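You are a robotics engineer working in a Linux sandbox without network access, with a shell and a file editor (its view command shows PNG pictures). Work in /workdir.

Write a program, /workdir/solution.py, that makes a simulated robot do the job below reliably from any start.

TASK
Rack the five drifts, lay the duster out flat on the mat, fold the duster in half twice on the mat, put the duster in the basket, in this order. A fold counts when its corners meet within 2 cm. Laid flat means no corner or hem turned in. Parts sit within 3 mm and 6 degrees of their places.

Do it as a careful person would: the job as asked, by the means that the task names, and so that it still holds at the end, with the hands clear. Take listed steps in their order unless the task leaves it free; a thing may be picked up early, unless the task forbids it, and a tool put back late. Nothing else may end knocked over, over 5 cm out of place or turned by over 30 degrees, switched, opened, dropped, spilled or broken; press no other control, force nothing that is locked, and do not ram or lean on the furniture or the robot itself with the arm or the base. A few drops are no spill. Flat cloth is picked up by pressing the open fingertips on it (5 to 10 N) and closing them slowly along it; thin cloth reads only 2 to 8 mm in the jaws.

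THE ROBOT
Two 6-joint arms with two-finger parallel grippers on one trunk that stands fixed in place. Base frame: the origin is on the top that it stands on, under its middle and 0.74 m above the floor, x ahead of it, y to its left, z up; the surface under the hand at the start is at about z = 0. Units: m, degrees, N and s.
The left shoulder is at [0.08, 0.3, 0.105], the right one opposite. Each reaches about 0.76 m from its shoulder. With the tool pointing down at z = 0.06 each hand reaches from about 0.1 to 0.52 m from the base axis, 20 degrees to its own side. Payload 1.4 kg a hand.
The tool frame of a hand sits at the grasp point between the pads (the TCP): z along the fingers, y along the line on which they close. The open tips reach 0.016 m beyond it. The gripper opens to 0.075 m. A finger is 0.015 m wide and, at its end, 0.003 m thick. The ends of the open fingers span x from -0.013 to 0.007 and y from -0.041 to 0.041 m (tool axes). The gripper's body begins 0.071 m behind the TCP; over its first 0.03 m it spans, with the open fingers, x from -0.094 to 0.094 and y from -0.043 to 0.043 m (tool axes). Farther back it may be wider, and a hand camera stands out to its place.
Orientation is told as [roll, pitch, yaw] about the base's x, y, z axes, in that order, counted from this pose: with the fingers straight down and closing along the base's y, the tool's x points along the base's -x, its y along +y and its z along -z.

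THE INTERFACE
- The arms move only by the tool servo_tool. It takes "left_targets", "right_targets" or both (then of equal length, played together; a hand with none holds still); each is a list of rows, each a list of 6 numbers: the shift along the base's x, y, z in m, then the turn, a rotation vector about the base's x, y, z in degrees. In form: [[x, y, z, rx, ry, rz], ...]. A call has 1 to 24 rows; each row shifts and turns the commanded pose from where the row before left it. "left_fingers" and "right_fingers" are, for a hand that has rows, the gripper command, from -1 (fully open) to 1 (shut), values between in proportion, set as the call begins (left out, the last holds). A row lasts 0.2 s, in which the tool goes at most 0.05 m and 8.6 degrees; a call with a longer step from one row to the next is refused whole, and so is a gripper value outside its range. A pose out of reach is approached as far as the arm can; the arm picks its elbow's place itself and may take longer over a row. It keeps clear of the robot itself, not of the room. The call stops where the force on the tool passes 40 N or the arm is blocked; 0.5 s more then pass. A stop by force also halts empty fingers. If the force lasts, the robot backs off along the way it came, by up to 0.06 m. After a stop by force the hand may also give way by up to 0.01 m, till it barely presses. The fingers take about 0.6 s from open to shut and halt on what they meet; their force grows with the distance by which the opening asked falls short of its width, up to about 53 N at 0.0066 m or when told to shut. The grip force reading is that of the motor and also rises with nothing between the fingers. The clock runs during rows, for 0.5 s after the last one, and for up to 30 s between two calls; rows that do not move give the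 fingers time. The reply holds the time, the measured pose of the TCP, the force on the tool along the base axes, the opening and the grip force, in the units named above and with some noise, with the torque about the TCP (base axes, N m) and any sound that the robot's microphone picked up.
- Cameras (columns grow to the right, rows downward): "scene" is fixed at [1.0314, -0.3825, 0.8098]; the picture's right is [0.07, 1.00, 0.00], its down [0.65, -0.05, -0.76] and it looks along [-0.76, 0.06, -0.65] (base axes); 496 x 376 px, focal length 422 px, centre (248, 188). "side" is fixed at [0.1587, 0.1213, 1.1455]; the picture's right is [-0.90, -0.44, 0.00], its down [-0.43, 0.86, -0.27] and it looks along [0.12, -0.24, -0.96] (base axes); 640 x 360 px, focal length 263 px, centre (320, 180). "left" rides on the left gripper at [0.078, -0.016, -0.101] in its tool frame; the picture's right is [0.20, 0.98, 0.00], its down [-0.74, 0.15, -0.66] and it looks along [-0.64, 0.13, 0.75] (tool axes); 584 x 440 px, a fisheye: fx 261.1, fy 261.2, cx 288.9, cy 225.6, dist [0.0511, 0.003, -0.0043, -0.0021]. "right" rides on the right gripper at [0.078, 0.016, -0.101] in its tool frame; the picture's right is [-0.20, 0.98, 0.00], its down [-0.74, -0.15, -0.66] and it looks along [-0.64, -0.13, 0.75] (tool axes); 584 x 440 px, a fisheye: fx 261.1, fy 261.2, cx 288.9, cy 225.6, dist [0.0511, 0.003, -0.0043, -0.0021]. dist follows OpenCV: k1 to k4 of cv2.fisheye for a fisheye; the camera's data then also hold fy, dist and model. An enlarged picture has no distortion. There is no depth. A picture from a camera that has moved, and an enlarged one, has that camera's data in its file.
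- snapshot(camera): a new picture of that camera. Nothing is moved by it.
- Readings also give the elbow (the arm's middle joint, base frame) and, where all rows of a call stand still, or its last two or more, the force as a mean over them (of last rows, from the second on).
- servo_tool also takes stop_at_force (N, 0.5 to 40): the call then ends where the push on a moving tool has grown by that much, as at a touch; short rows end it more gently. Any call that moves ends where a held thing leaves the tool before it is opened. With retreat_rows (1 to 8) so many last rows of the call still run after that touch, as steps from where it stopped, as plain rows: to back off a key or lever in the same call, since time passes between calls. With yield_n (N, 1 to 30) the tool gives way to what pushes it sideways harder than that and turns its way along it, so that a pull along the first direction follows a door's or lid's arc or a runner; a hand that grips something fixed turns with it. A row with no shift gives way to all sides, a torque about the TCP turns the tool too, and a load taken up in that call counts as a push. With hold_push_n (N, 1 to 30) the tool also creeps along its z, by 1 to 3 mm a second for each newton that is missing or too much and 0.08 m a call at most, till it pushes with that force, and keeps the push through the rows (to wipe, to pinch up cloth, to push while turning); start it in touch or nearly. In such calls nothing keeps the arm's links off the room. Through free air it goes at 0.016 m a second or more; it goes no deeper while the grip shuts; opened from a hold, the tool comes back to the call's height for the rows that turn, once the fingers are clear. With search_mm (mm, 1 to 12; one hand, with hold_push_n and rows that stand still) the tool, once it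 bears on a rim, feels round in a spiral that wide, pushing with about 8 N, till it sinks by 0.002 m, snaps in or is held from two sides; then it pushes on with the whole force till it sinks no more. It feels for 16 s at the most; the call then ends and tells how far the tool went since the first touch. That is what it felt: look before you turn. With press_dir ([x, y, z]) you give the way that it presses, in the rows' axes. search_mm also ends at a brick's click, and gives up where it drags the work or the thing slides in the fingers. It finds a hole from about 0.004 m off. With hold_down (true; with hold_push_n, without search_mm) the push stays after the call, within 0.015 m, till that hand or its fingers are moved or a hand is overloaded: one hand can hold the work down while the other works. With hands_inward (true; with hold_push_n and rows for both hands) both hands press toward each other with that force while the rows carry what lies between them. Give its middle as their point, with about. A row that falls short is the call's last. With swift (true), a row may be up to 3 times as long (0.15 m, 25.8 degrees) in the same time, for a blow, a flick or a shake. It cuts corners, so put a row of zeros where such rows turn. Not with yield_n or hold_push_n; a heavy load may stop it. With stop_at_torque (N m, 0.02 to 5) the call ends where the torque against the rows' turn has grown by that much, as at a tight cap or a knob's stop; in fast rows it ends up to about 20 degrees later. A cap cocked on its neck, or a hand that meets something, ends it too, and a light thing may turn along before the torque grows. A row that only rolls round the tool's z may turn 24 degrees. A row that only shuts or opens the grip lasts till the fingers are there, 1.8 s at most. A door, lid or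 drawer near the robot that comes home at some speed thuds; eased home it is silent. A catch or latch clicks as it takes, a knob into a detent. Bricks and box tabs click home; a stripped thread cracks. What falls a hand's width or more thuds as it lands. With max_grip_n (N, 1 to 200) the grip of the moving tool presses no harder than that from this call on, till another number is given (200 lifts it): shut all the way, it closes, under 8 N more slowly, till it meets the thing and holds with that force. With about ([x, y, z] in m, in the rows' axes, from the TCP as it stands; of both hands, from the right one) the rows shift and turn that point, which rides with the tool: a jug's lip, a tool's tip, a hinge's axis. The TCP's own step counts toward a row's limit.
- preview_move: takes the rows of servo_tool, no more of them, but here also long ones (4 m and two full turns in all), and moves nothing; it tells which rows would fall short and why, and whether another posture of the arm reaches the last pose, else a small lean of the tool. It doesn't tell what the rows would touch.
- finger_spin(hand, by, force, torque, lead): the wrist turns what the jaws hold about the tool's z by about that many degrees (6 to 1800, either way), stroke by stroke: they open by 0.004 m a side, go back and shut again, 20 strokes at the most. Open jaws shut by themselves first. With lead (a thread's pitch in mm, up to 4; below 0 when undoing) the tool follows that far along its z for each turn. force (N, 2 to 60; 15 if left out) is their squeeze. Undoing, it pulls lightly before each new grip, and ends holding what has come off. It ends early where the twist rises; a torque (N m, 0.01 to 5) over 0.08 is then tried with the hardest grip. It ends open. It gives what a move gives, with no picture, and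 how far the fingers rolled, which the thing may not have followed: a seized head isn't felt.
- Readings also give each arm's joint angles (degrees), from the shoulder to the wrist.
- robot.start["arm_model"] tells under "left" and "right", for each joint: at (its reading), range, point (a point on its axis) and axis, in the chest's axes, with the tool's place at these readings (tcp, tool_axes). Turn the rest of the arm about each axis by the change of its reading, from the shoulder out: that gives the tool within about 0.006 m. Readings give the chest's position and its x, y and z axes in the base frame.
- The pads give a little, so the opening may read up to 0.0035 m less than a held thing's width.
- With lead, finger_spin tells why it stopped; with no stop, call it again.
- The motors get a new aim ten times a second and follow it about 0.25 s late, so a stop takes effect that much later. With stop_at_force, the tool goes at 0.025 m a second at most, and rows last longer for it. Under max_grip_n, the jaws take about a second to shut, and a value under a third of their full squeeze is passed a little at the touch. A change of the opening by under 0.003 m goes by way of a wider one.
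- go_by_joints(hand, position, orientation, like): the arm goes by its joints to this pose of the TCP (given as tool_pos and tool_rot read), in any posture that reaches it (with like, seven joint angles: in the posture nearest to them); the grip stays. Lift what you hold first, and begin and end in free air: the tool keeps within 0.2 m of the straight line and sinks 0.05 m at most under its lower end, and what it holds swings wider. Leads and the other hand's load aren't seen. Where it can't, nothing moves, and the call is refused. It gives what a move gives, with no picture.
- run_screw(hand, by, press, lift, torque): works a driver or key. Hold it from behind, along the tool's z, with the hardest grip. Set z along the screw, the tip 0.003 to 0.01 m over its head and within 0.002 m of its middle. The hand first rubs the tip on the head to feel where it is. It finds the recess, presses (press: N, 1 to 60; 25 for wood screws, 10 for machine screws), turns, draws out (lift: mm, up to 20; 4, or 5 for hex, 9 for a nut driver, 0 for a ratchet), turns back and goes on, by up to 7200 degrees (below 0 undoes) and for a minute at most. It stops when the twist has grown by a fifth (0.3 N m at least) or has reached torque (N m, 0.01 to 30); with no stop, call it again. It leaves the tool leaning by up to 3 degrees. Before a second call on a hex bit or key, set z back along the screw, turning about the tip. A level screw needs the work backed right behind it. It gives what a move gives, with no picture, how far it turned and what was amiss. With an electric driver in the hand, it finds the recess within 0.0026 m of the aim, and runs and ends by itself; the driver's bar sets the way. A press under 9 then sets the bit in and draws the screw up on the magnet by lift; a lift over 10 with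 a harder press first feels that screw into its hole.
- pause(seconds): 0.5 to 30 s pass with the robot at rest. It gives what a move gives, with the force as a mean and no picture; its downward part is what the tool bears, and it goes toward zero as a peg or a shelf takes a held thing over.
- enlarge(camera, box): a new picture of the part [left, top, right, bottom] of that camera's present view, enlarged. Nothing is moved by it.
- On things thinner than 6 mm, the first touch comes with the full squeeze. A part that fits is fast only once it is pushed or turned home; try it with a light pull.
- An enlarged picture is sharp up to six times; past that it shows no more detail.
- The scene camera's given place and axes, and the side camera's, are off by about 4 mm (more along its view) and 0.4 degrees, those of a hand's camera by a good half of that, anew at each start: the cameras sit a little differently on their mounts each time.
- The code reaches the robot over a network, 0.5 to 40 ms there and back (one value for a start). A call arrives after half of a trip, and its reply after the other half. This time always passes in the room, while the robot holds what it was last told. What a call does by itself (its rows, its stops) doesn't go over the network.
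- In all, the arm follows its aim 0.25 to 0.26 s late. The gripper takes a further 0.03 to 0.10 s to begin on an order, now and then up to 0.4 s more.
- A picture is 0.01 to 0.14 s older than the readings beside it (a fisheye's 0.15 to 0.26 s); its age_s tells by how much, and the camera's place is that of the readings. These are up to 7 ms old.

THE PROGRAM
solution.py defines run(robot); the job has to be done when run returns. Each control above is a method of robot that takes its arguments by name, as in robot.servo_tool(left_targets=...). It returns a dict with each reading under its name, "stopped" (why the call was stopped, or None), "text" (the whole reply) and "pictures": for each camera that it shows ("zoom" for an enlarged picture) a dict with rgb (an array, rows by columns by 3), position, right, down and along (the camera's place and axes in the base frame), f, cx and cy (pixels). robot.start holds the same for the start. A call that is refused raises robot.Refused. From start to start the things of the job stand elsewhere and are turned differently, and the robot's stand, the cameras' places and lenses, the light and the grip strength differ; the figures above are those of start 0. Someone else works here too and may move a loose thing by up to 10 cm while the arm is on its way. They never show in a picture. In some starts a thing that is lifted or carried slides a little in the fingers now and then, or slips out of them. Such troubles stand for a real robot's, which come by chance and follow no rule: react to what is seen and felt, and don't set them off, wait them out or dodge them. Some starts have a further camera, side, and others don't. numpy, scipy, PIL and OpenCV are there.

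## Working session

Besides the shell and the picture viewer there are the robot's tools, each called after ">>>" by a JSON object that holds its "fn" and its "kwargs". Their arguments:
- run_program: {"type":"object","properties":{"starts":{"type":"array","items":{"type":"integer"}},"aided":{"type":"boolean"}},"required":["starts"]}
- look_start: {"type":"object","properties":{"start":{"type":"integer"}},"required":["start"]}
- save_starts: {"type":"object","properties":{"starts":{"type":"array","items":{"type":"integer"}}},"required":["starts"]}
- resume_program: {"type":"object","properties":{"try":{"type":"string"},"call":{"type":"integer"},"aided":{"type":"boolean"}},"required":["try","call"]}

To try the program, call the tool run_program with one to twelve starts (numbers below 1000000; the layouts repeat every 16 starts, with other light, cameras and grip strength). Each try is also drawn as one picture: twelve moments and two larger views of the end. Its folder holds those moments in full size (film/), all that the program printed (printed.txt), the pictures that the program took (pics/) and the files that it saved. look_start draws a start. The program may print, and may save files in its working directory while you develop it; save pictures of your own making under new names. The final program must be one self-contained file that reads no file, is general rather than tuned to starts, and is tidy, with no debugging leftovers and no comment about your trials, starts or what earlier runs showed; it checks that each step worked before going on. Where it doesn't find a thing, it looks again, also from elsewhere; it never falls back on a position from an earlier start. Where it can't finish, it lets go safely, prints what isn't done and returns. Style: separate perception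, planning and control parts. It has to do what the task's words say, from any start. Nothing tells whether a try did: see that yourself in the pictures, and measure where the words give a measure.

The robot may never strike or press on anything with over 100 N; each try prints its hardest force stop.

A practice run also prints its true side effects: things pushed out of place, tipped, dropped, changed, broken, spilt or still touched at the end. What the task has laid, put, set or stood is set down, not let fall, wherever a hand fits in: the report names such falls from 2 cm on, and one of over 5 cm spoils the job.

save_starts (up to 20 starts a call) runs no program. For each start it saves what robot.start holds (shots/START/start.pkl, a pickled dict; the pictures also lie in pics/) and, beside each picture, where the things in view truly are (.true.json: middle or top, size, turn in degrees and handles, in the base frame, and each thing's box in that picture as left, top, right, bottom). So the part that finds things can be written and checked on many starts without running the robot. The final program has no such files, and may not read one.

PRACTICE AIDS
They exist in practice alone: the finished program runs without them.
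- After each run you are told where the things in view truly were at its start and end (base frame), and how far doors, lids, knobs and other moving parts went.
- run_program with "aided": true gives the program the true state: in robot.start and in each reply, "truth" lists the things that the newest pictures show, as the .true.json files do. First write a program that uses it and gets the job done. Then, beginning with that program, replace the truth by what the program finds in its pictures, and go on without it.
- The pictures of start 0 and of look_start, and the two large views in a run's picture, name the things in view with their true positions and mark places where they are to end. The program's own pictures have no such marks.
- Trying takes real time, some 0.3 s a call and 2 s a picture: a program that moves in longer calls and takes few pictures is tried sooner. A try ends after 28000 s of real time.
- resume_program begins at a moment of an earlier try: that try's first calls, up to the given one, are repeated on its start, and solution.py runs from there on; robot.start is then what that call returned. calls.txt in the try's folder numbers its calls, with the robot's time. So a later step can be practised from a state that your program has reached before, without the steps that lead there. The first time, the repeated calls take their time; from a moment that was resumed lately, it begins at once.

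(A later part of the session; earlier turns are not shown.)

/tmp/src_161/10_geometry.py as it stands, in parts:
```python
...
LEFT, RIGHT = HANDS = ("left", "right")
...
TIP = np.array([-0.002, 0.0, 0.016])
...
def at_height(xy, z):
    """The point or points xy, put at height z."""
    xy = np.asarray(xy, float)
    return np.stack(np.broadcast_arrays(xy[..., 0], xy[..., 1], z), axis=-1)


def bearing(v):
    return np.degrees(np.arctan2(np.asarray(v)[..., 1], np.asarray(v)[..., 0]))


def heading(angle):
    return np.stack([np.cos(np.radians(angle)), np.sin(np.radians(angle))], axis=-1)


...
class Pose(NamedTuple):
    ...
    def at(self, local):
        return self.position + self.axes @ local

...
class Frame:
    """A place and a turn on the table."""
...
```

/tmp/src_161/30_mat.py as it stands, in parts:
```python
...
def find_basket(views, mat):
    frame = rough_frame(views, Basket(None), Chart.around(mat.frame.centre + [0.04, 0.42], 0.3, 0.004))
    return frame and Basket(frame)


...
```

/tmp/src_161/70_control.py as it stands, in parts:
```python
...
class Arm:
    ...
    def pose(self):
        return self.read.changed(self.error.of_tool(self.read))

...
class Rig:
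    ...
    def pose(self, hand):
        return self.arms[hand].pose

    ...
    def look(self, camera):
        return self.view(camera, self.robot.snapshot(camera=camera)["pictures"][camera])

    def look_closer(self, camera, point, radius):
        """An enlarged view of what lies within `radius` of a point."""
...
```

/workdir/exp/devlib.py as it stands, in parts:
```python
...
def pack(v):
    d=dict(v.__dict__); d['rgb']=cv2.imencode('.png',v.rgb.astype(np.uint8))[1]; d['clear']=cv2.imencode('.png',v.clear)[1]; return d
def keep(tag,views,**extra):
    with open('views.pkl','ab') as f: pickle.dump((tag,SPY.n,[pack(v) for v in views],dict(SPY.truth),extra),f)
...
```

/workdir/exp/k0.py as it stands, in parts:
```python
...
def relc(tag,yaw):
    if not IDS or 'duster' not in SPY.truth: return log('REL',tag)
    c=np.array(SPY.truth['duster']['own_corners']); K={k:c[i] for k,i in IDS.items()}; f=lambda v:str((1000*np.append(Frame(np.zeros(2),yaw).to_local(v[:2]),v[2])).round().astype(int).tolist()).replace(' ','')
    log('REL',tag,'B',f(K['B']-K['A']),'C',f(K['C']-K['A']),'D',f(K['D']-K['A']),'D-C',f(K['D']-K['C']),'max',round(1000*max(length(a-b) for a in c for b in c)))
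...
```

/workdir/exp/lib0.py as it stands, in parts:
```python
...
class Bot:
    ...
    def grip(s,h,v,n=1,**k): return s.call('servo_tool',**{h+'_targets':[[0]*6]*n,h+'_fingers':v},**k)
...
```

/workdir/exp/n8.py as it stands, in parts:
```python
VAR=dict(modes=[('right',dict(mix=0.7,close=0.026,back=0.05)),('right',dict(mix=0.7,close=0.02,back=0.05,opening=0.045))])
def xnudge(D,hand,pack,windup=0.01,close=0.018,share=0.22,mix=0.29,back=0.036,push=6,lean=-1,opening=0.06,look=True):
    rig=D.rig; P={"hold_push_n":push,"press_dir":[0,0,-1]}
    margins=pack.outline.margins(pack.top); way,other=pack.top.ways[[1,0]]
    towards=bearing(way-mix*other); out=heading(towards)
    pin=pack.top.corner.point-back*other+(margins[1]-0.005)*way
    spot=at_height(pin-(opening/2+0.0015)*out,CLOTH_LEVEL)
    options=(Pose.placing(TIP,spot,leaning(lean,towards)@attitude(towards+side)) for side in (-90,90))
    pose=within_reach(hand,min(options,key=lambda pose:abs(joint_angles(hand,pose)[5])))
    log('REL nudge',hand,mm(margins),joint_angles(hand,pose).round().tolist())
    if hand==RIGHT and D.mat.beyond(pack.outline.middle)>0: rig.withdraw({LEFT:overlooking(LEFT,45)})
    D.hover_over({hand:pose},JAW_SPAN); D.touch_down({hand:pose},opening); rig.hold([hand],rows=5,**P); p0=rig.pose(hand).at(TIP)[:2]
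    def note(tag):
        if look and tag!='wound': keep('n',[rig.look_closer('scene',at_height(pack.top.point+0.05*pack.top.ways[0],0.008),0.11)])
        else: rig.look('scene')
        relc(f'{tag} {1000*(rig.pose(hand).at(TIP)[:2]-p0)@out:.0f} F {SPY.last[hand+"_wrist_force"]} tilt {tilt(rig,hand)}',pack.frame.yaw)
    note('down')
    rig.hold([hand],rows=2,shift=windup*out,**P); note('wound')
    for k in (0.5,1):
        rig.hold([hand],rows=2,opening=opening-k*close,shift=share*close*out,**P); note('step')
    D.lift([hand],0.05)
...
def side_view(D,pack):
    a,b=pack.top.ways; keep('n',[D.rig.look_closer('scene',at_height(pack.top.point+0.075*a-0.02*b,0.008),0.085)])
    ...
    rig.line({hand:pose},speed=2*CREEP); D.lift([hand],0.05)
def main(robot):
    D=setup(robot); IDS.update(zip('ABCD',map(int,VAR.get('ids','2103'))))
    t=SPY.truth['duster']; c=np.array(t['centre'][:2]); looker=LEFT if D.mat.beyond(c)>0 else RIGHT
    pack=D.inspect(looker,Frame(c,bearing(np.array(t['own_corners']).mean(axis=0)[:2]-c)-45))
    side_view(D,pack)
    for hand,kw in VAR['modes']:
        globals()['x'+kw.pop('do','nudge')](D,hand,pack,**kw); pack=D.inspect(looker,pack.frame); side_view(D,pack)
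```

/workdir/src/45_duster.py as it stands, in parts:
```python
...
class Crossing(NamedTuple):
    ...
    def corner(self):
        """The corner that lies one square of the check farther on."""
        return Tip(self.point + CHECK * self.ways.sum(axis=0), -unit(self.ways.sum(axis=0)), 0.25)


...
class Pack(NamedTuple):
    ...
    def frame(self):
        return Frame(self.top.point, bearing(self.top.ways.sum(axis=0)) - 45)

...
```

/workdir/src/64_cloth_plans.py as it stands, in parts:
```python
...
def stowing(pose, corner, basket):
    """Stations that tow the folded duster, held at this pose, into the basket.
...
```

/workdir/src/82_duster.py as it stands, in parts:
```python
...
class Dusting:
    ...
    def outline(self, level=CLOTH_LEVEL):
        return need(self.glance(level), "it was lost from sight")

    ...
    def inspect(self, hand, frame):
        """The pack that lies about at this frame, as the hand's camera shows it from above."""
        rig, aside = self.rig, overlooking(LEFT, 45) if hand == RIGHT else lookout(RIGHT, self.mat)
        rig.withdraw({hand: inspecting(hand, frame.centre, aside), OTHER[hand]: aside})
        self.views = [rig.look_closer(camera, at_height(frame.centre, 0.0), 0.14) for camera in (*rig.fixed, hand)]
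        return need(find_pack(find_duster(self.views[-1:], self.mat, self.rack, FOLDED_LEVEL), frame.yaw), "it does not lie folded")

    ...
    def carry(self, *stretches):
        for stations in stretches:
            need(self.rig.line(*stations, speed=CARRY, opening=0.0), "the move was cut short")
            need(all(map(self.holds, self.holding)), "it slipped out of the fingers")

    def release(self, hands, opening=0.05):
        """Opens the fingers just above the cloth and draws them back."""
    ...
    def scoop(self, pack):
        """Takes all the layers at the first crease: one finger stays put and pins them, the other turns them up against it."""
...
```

View /workdir/my/m.png

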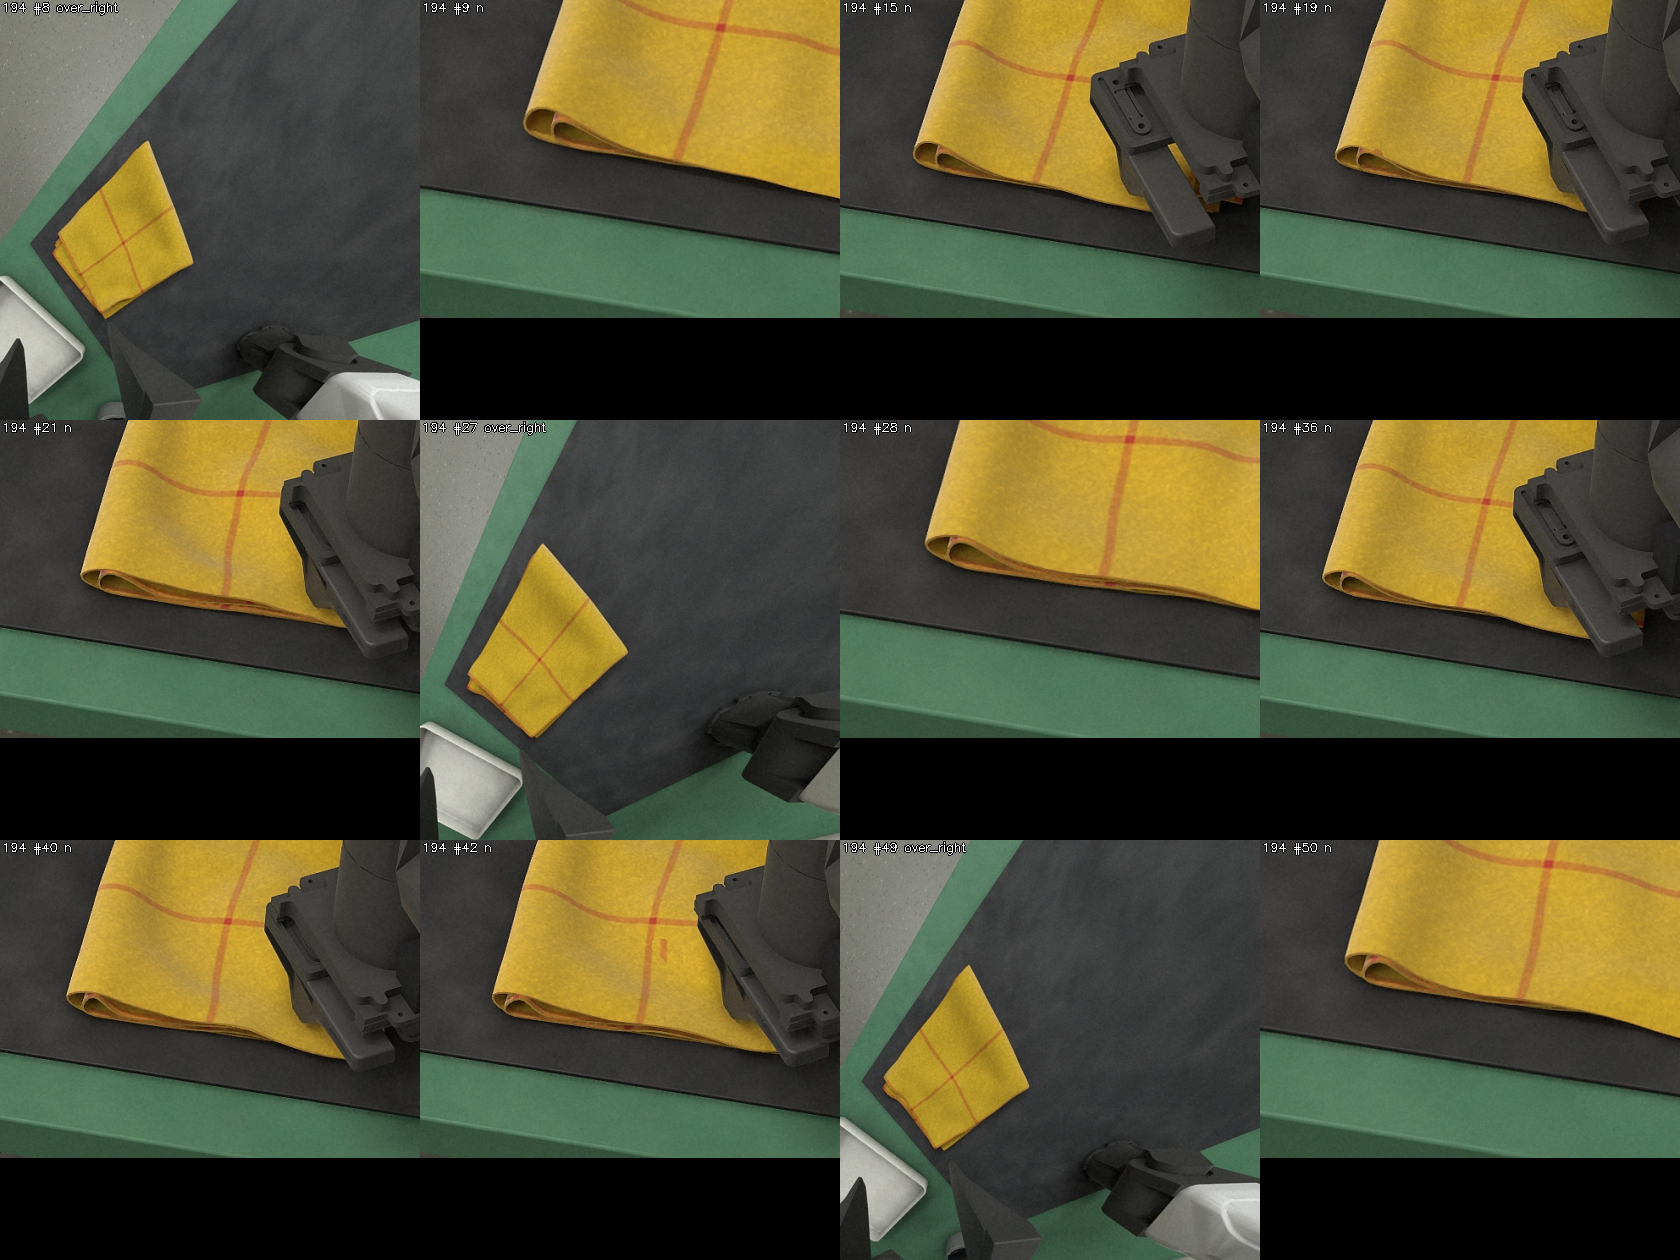

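```bash
cd /workdir; python3 - <<'E'
s=open('exp/n8.py').read()
s=s.replace("def main","""def xstow(D,hand,pack):
    rig=D.rig; D.scoop(pack); grip=rig.pose(RIGHT); keep('n',[rig.look_closer('scene',at_height(pack.outline.middle,0.01),0.13)])
    basket=find_basket(list(map(rig.look,(*rig.fixed,LEFT))),D.mat)
    st=stowing(grip,pack.top.corner.point,basket)
    for k in (0,4,8):
        D.carry(st[k:k+4]); turned=bearing(rig.pose(RIGHT).axes[:,1])-bearing(grip.axes[:,1])
        keep('n',[rig.look_closer('scene',at_height(rig.pose(RIGHT).at(TIP)[:2]+0.06*heading(pack.frame.yaw+turned),0.02),0.14)]); relc('tow',pack.frame.yaw+turned)
    D.release([RIGHT],0.025)
    return Frame(basket.frame.centre,pack.frame.yaw+turned)
def main""")
s=s.replace("globals()['x'+kw.pop('do','nudge')](D,hand,pack,**kw); pack=D.inspect(looker,pack.frame); side_view(D,pack)","""kw=dict(kw); f=globals()['x'+kw.pop('do','nudge')](D,hand,pack,**kw); looker=LEFT if f else looker; pack=D.inspect(looker,f or pack.frame)
        if looker==RIGHT: side_view(D,pack)""")
s=s.replace("look=True):","look=False):").replace("        else: rig.look('scene')\n        relc(f'{tag}","        elif tag=='wound': return\n        else: rig.look('scene')\n        relc(f'{tag}")
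open('exp/n8.py','w').write(s)
E
sed -i 's/|SCOOPED|press"/|SCOOPED"/' rl; ./var n8 "modes=[('right',dict(mix=0.7,close=0.022,back=0.05,opening=0.055))]+[('right',dict(mix=0.7,close=0.02,back=0.05,opening=0.042))]*2+[('right',dict(do='stow'))]"
```

```text
(no output)
```

>>> {"fn": "resume_program", "kwargs": {"try": "162_start194", "call": 407, "aided": true}}

```text
start 194: the program ran to its end; ended at 631 s after 105 calls; force stops 0; side effects: none; picture: runs/167_start194/film.png
truly, at the start (base frame, m): red bearing drift middle [0.355, -0.641, 0.025], turned 169.0 degrees; purple bearing drift middle [0.279, -0.804, 0.025], turned -100.0 degrees; blue bearing drift middle [0.417, -0.64, 0.025], turned -56.0 degrees; green bearing drift middle [0.401, -0.736, 0.025], turned -115.0 degrees; orange bearing drift middle [0.352, -0.593, 0.025], turned -52.0 degrees; duster middle [0.257, -0.333, 0.027], its own corners [[0.227, -0.379, 0.005], [0.162, -0.323, 0.005], [0.284, -0.336, 0.065], [0.33, -0.383, 0.004]], 20% lying open; mat top [0.22, -0.3, 0.003], turned 90.0 degrees; cloth basket top [0.294, 0.088, 0.004], turned 102.0 degrees; basket middle [0.294, 0.088, 0.02], turned 102.0 degrees; clipboard middle [-0.105, -0.72, 0.009], turned 176.0 degrees
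truly, at the end (base frame, m): red bearing drift middle [0.227, -0.683, 0.033], turned 155.0 degrees; purple bearing drift middle [0.227, -0.635, 0.033], turned -94.0 degrees; blue bearing drift middle [0.227, -0.587, 0.033], turned -73.0 degrees; green bearing drift middle [0.175, -0.663, 0.033], turned -140.0 degrees; orange bearing drift middle [0.175, -0.607, 0.033], turned -53.0 degrees; duster middle [0.288, 0.082, 0.011], its own corners [[0.379, 0.015, 0.006], [0.363, 0.015, 0.006], [0.362, 0.014, 0.005], [0.359, 0.01, 0.006]], 25% lying open; mat top [0.22, -0.3, 0.003], turned 90.0 degrees; cloth basket top [0.294, 0.088, 0.004], turned 102.0 degrees; basket middle [0.294, 0.088, 0.02], turned 102.0 degrees
real 162 cpu 9
```

```bash
cd /workdir; ./rl 5 340
```

```text
10:53:03
#8] mat gap 33 sb 11 B [1,-2,1] C [-8,11,2] D [10,-13,0] D-C [18,-25,-2] max 31
#9] nudge right [0.0, 23.2] [29.0, 31.0, 90.0, 60.0, 91.0, -3.0]
#15] down 0 F [-0.2, 2.6, 9.4] tilt -0.8 B [2,-3,3] C [-7,11,2] D [12,-13,0] D-C [19,-24,-2] max 30
#18] step 1 F [2.6, -1.7, 5.1] tilt -1.6 B [2,-3,4] C [-6,9,8] D [10,-11,2] D-C [15,-20,-6] max 26
#20] step 3 F [3.5, -0.9, 7.3] tilt -2.0 B [1,-4,6] C [-8,8,12] D [7,-6,6] D-C [15,-15,-6] max 22
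#26] mat gap 24 sb 10 B [1,-2,1] C [-7,12,2] D [5,-6,0] D-C [12,-17,-2] max 21
#27] nudge right [0.0, 15.6] [29.0, 30.0, 91.0, 59.0, 91.0, -3.0]
#35] down 0 F [0.2, 0.5, 10.4] tilt -1.3 B [2,-3,5] C [-4,11,3] D [10,-7,2] D-C [14,-18,-1] max 23
#38] step 2 F [2.1, -1.0, 6.6] tilt -2.1 B [1,-3,5] C [-5,10,11] D [9,-6,6] D-C [14,-15,-5] max 21
#40] step 3 F [0.9, -0.8, 8.2] tilt -2.3 B [0,0,2] C [-8,12,14] D [5,-3,11] D-C [13,-14,-3] max 20
#47] mat gap 21 sb 9 B [-2,3,1] C [-8,17,14] D [6,1,11] D-C [14,-15,-3] max 23
#48] nudge right [0.0, 8.7] [29.0, 30.0, 91.0, 59.0, 91.0, -2.0]
#56] down 0 F [1.9, -0.3, 10.1] tilt -1.2 B [0,3,2] C [-4,16,11] D [9,-1,7] D-C [13,-16,-4] max 21
#59] step 5 F [2.3, -1.1, 8.3] tilt -2.3 B [-3,5,0] C [-11,16,20] D [0,4,13] D-C [11,-12,-7] max 28
#61] step 9 F [1.7, -1.7, 6.6] tilt -2.6 B [-3,6,1] C [-10,16,21] D [-3,3,11] D-C [7,-13,-10] max 28
#67] mat gap 21 sb 11 B [-2,5,1] C [-6,24,9] D [3,10,3] D-C [9,-14,-6] max 26
#87] scooped 0.0053 B [-1,3,1] C [-2,20,0] D [4,3,0] D-C [6,-17,0] max 20
#93] tow B [-1,4,1] C [-3,22,0] D [4,4,0] D-C [7,-17,0] max 22
#95] tow B [-1,3,1] C [-7,20,0] D [2,4,0] D-C [8,-17,0] max 21
#97] tow B [-2,2,1] C [-2,18,2] D [4,-2,0] D-C [7,-20,-2] max 21
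#105] basket gap 22 sb -7 B [-1,1,1] C [-1,17,1] D [4,-3,1] D-C [5,-20,0] max 21
#105] SAY real 162 cpu 9
```

View /workdir/my/m.png

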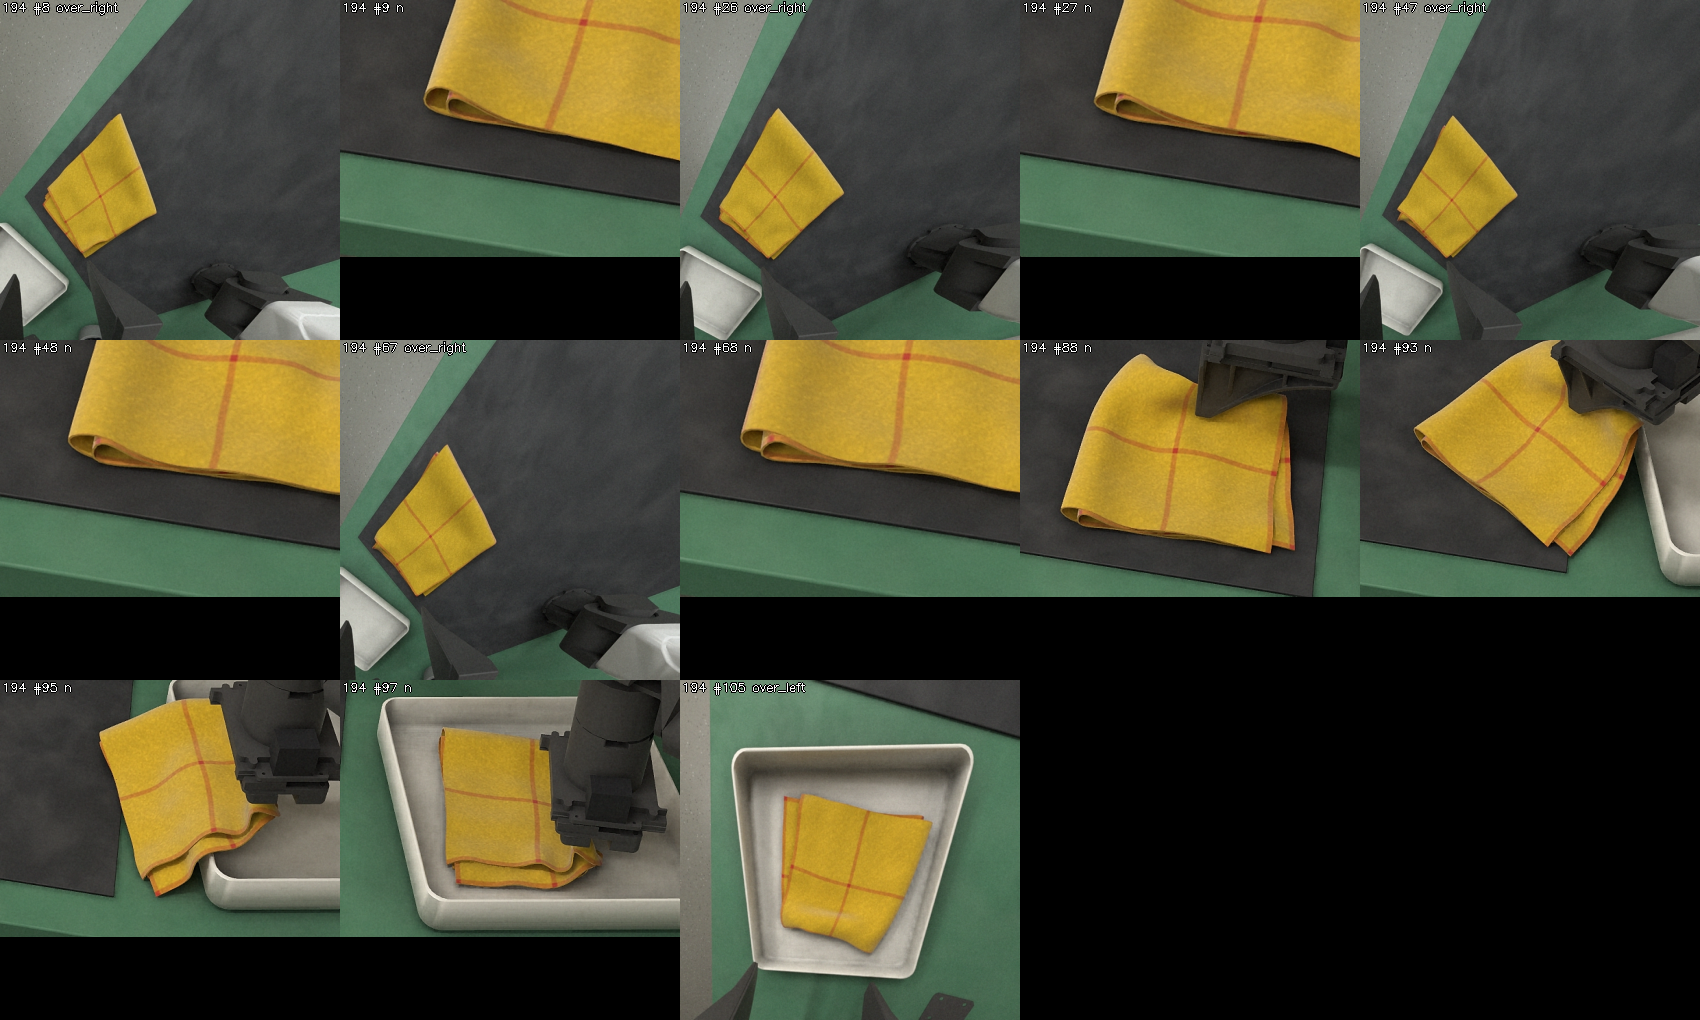

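```bash
cd /workdir; ./rs 162 192; ./rs 162 197; ./rs 162 204; ./rs 162 199
```

```text
== runs/162_start192
tip tip diagonal edge hem back back hem back hem back back hem back hem back back diagonal edge hem back 
#650 Not done: folding the duster and putting it in the basket (time).
== runs/162_start197
tip tip tip tip tip tip diagonal edge back hem back hem back hem back hem back hem back diagonal 
#625 Not done: folding the duster and putting it in the basket (time).
== runs/162_start204
tip tip diagonal tip tip diagonal edge 
#286 too little of it lies on the table.
tip diagonal edge back back hem back hem back back back hem back back 
#623 Not done: folding the duster and putting it in the basket (time).
== runs/162_start199
STOP 
#69 The orange drift: it did not get to the rack.
tip tip tip diagonal edge 
#276 too little of it lies on the table.
tip tip diagonal edge hem 
#389 it is not where it was.
hem 
#400 it is not where it was.
hem 
#411 it is not where it was.
hem 
#422 it is not where it was.
back hem back hem hem back hem hem 
#610 it is not where it was.
hem 
#621 it is not where it was.
hem 
#632 it is not where it was.
back hem 
#683 Not done: folding the duster and putting it in the basket (time).
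```

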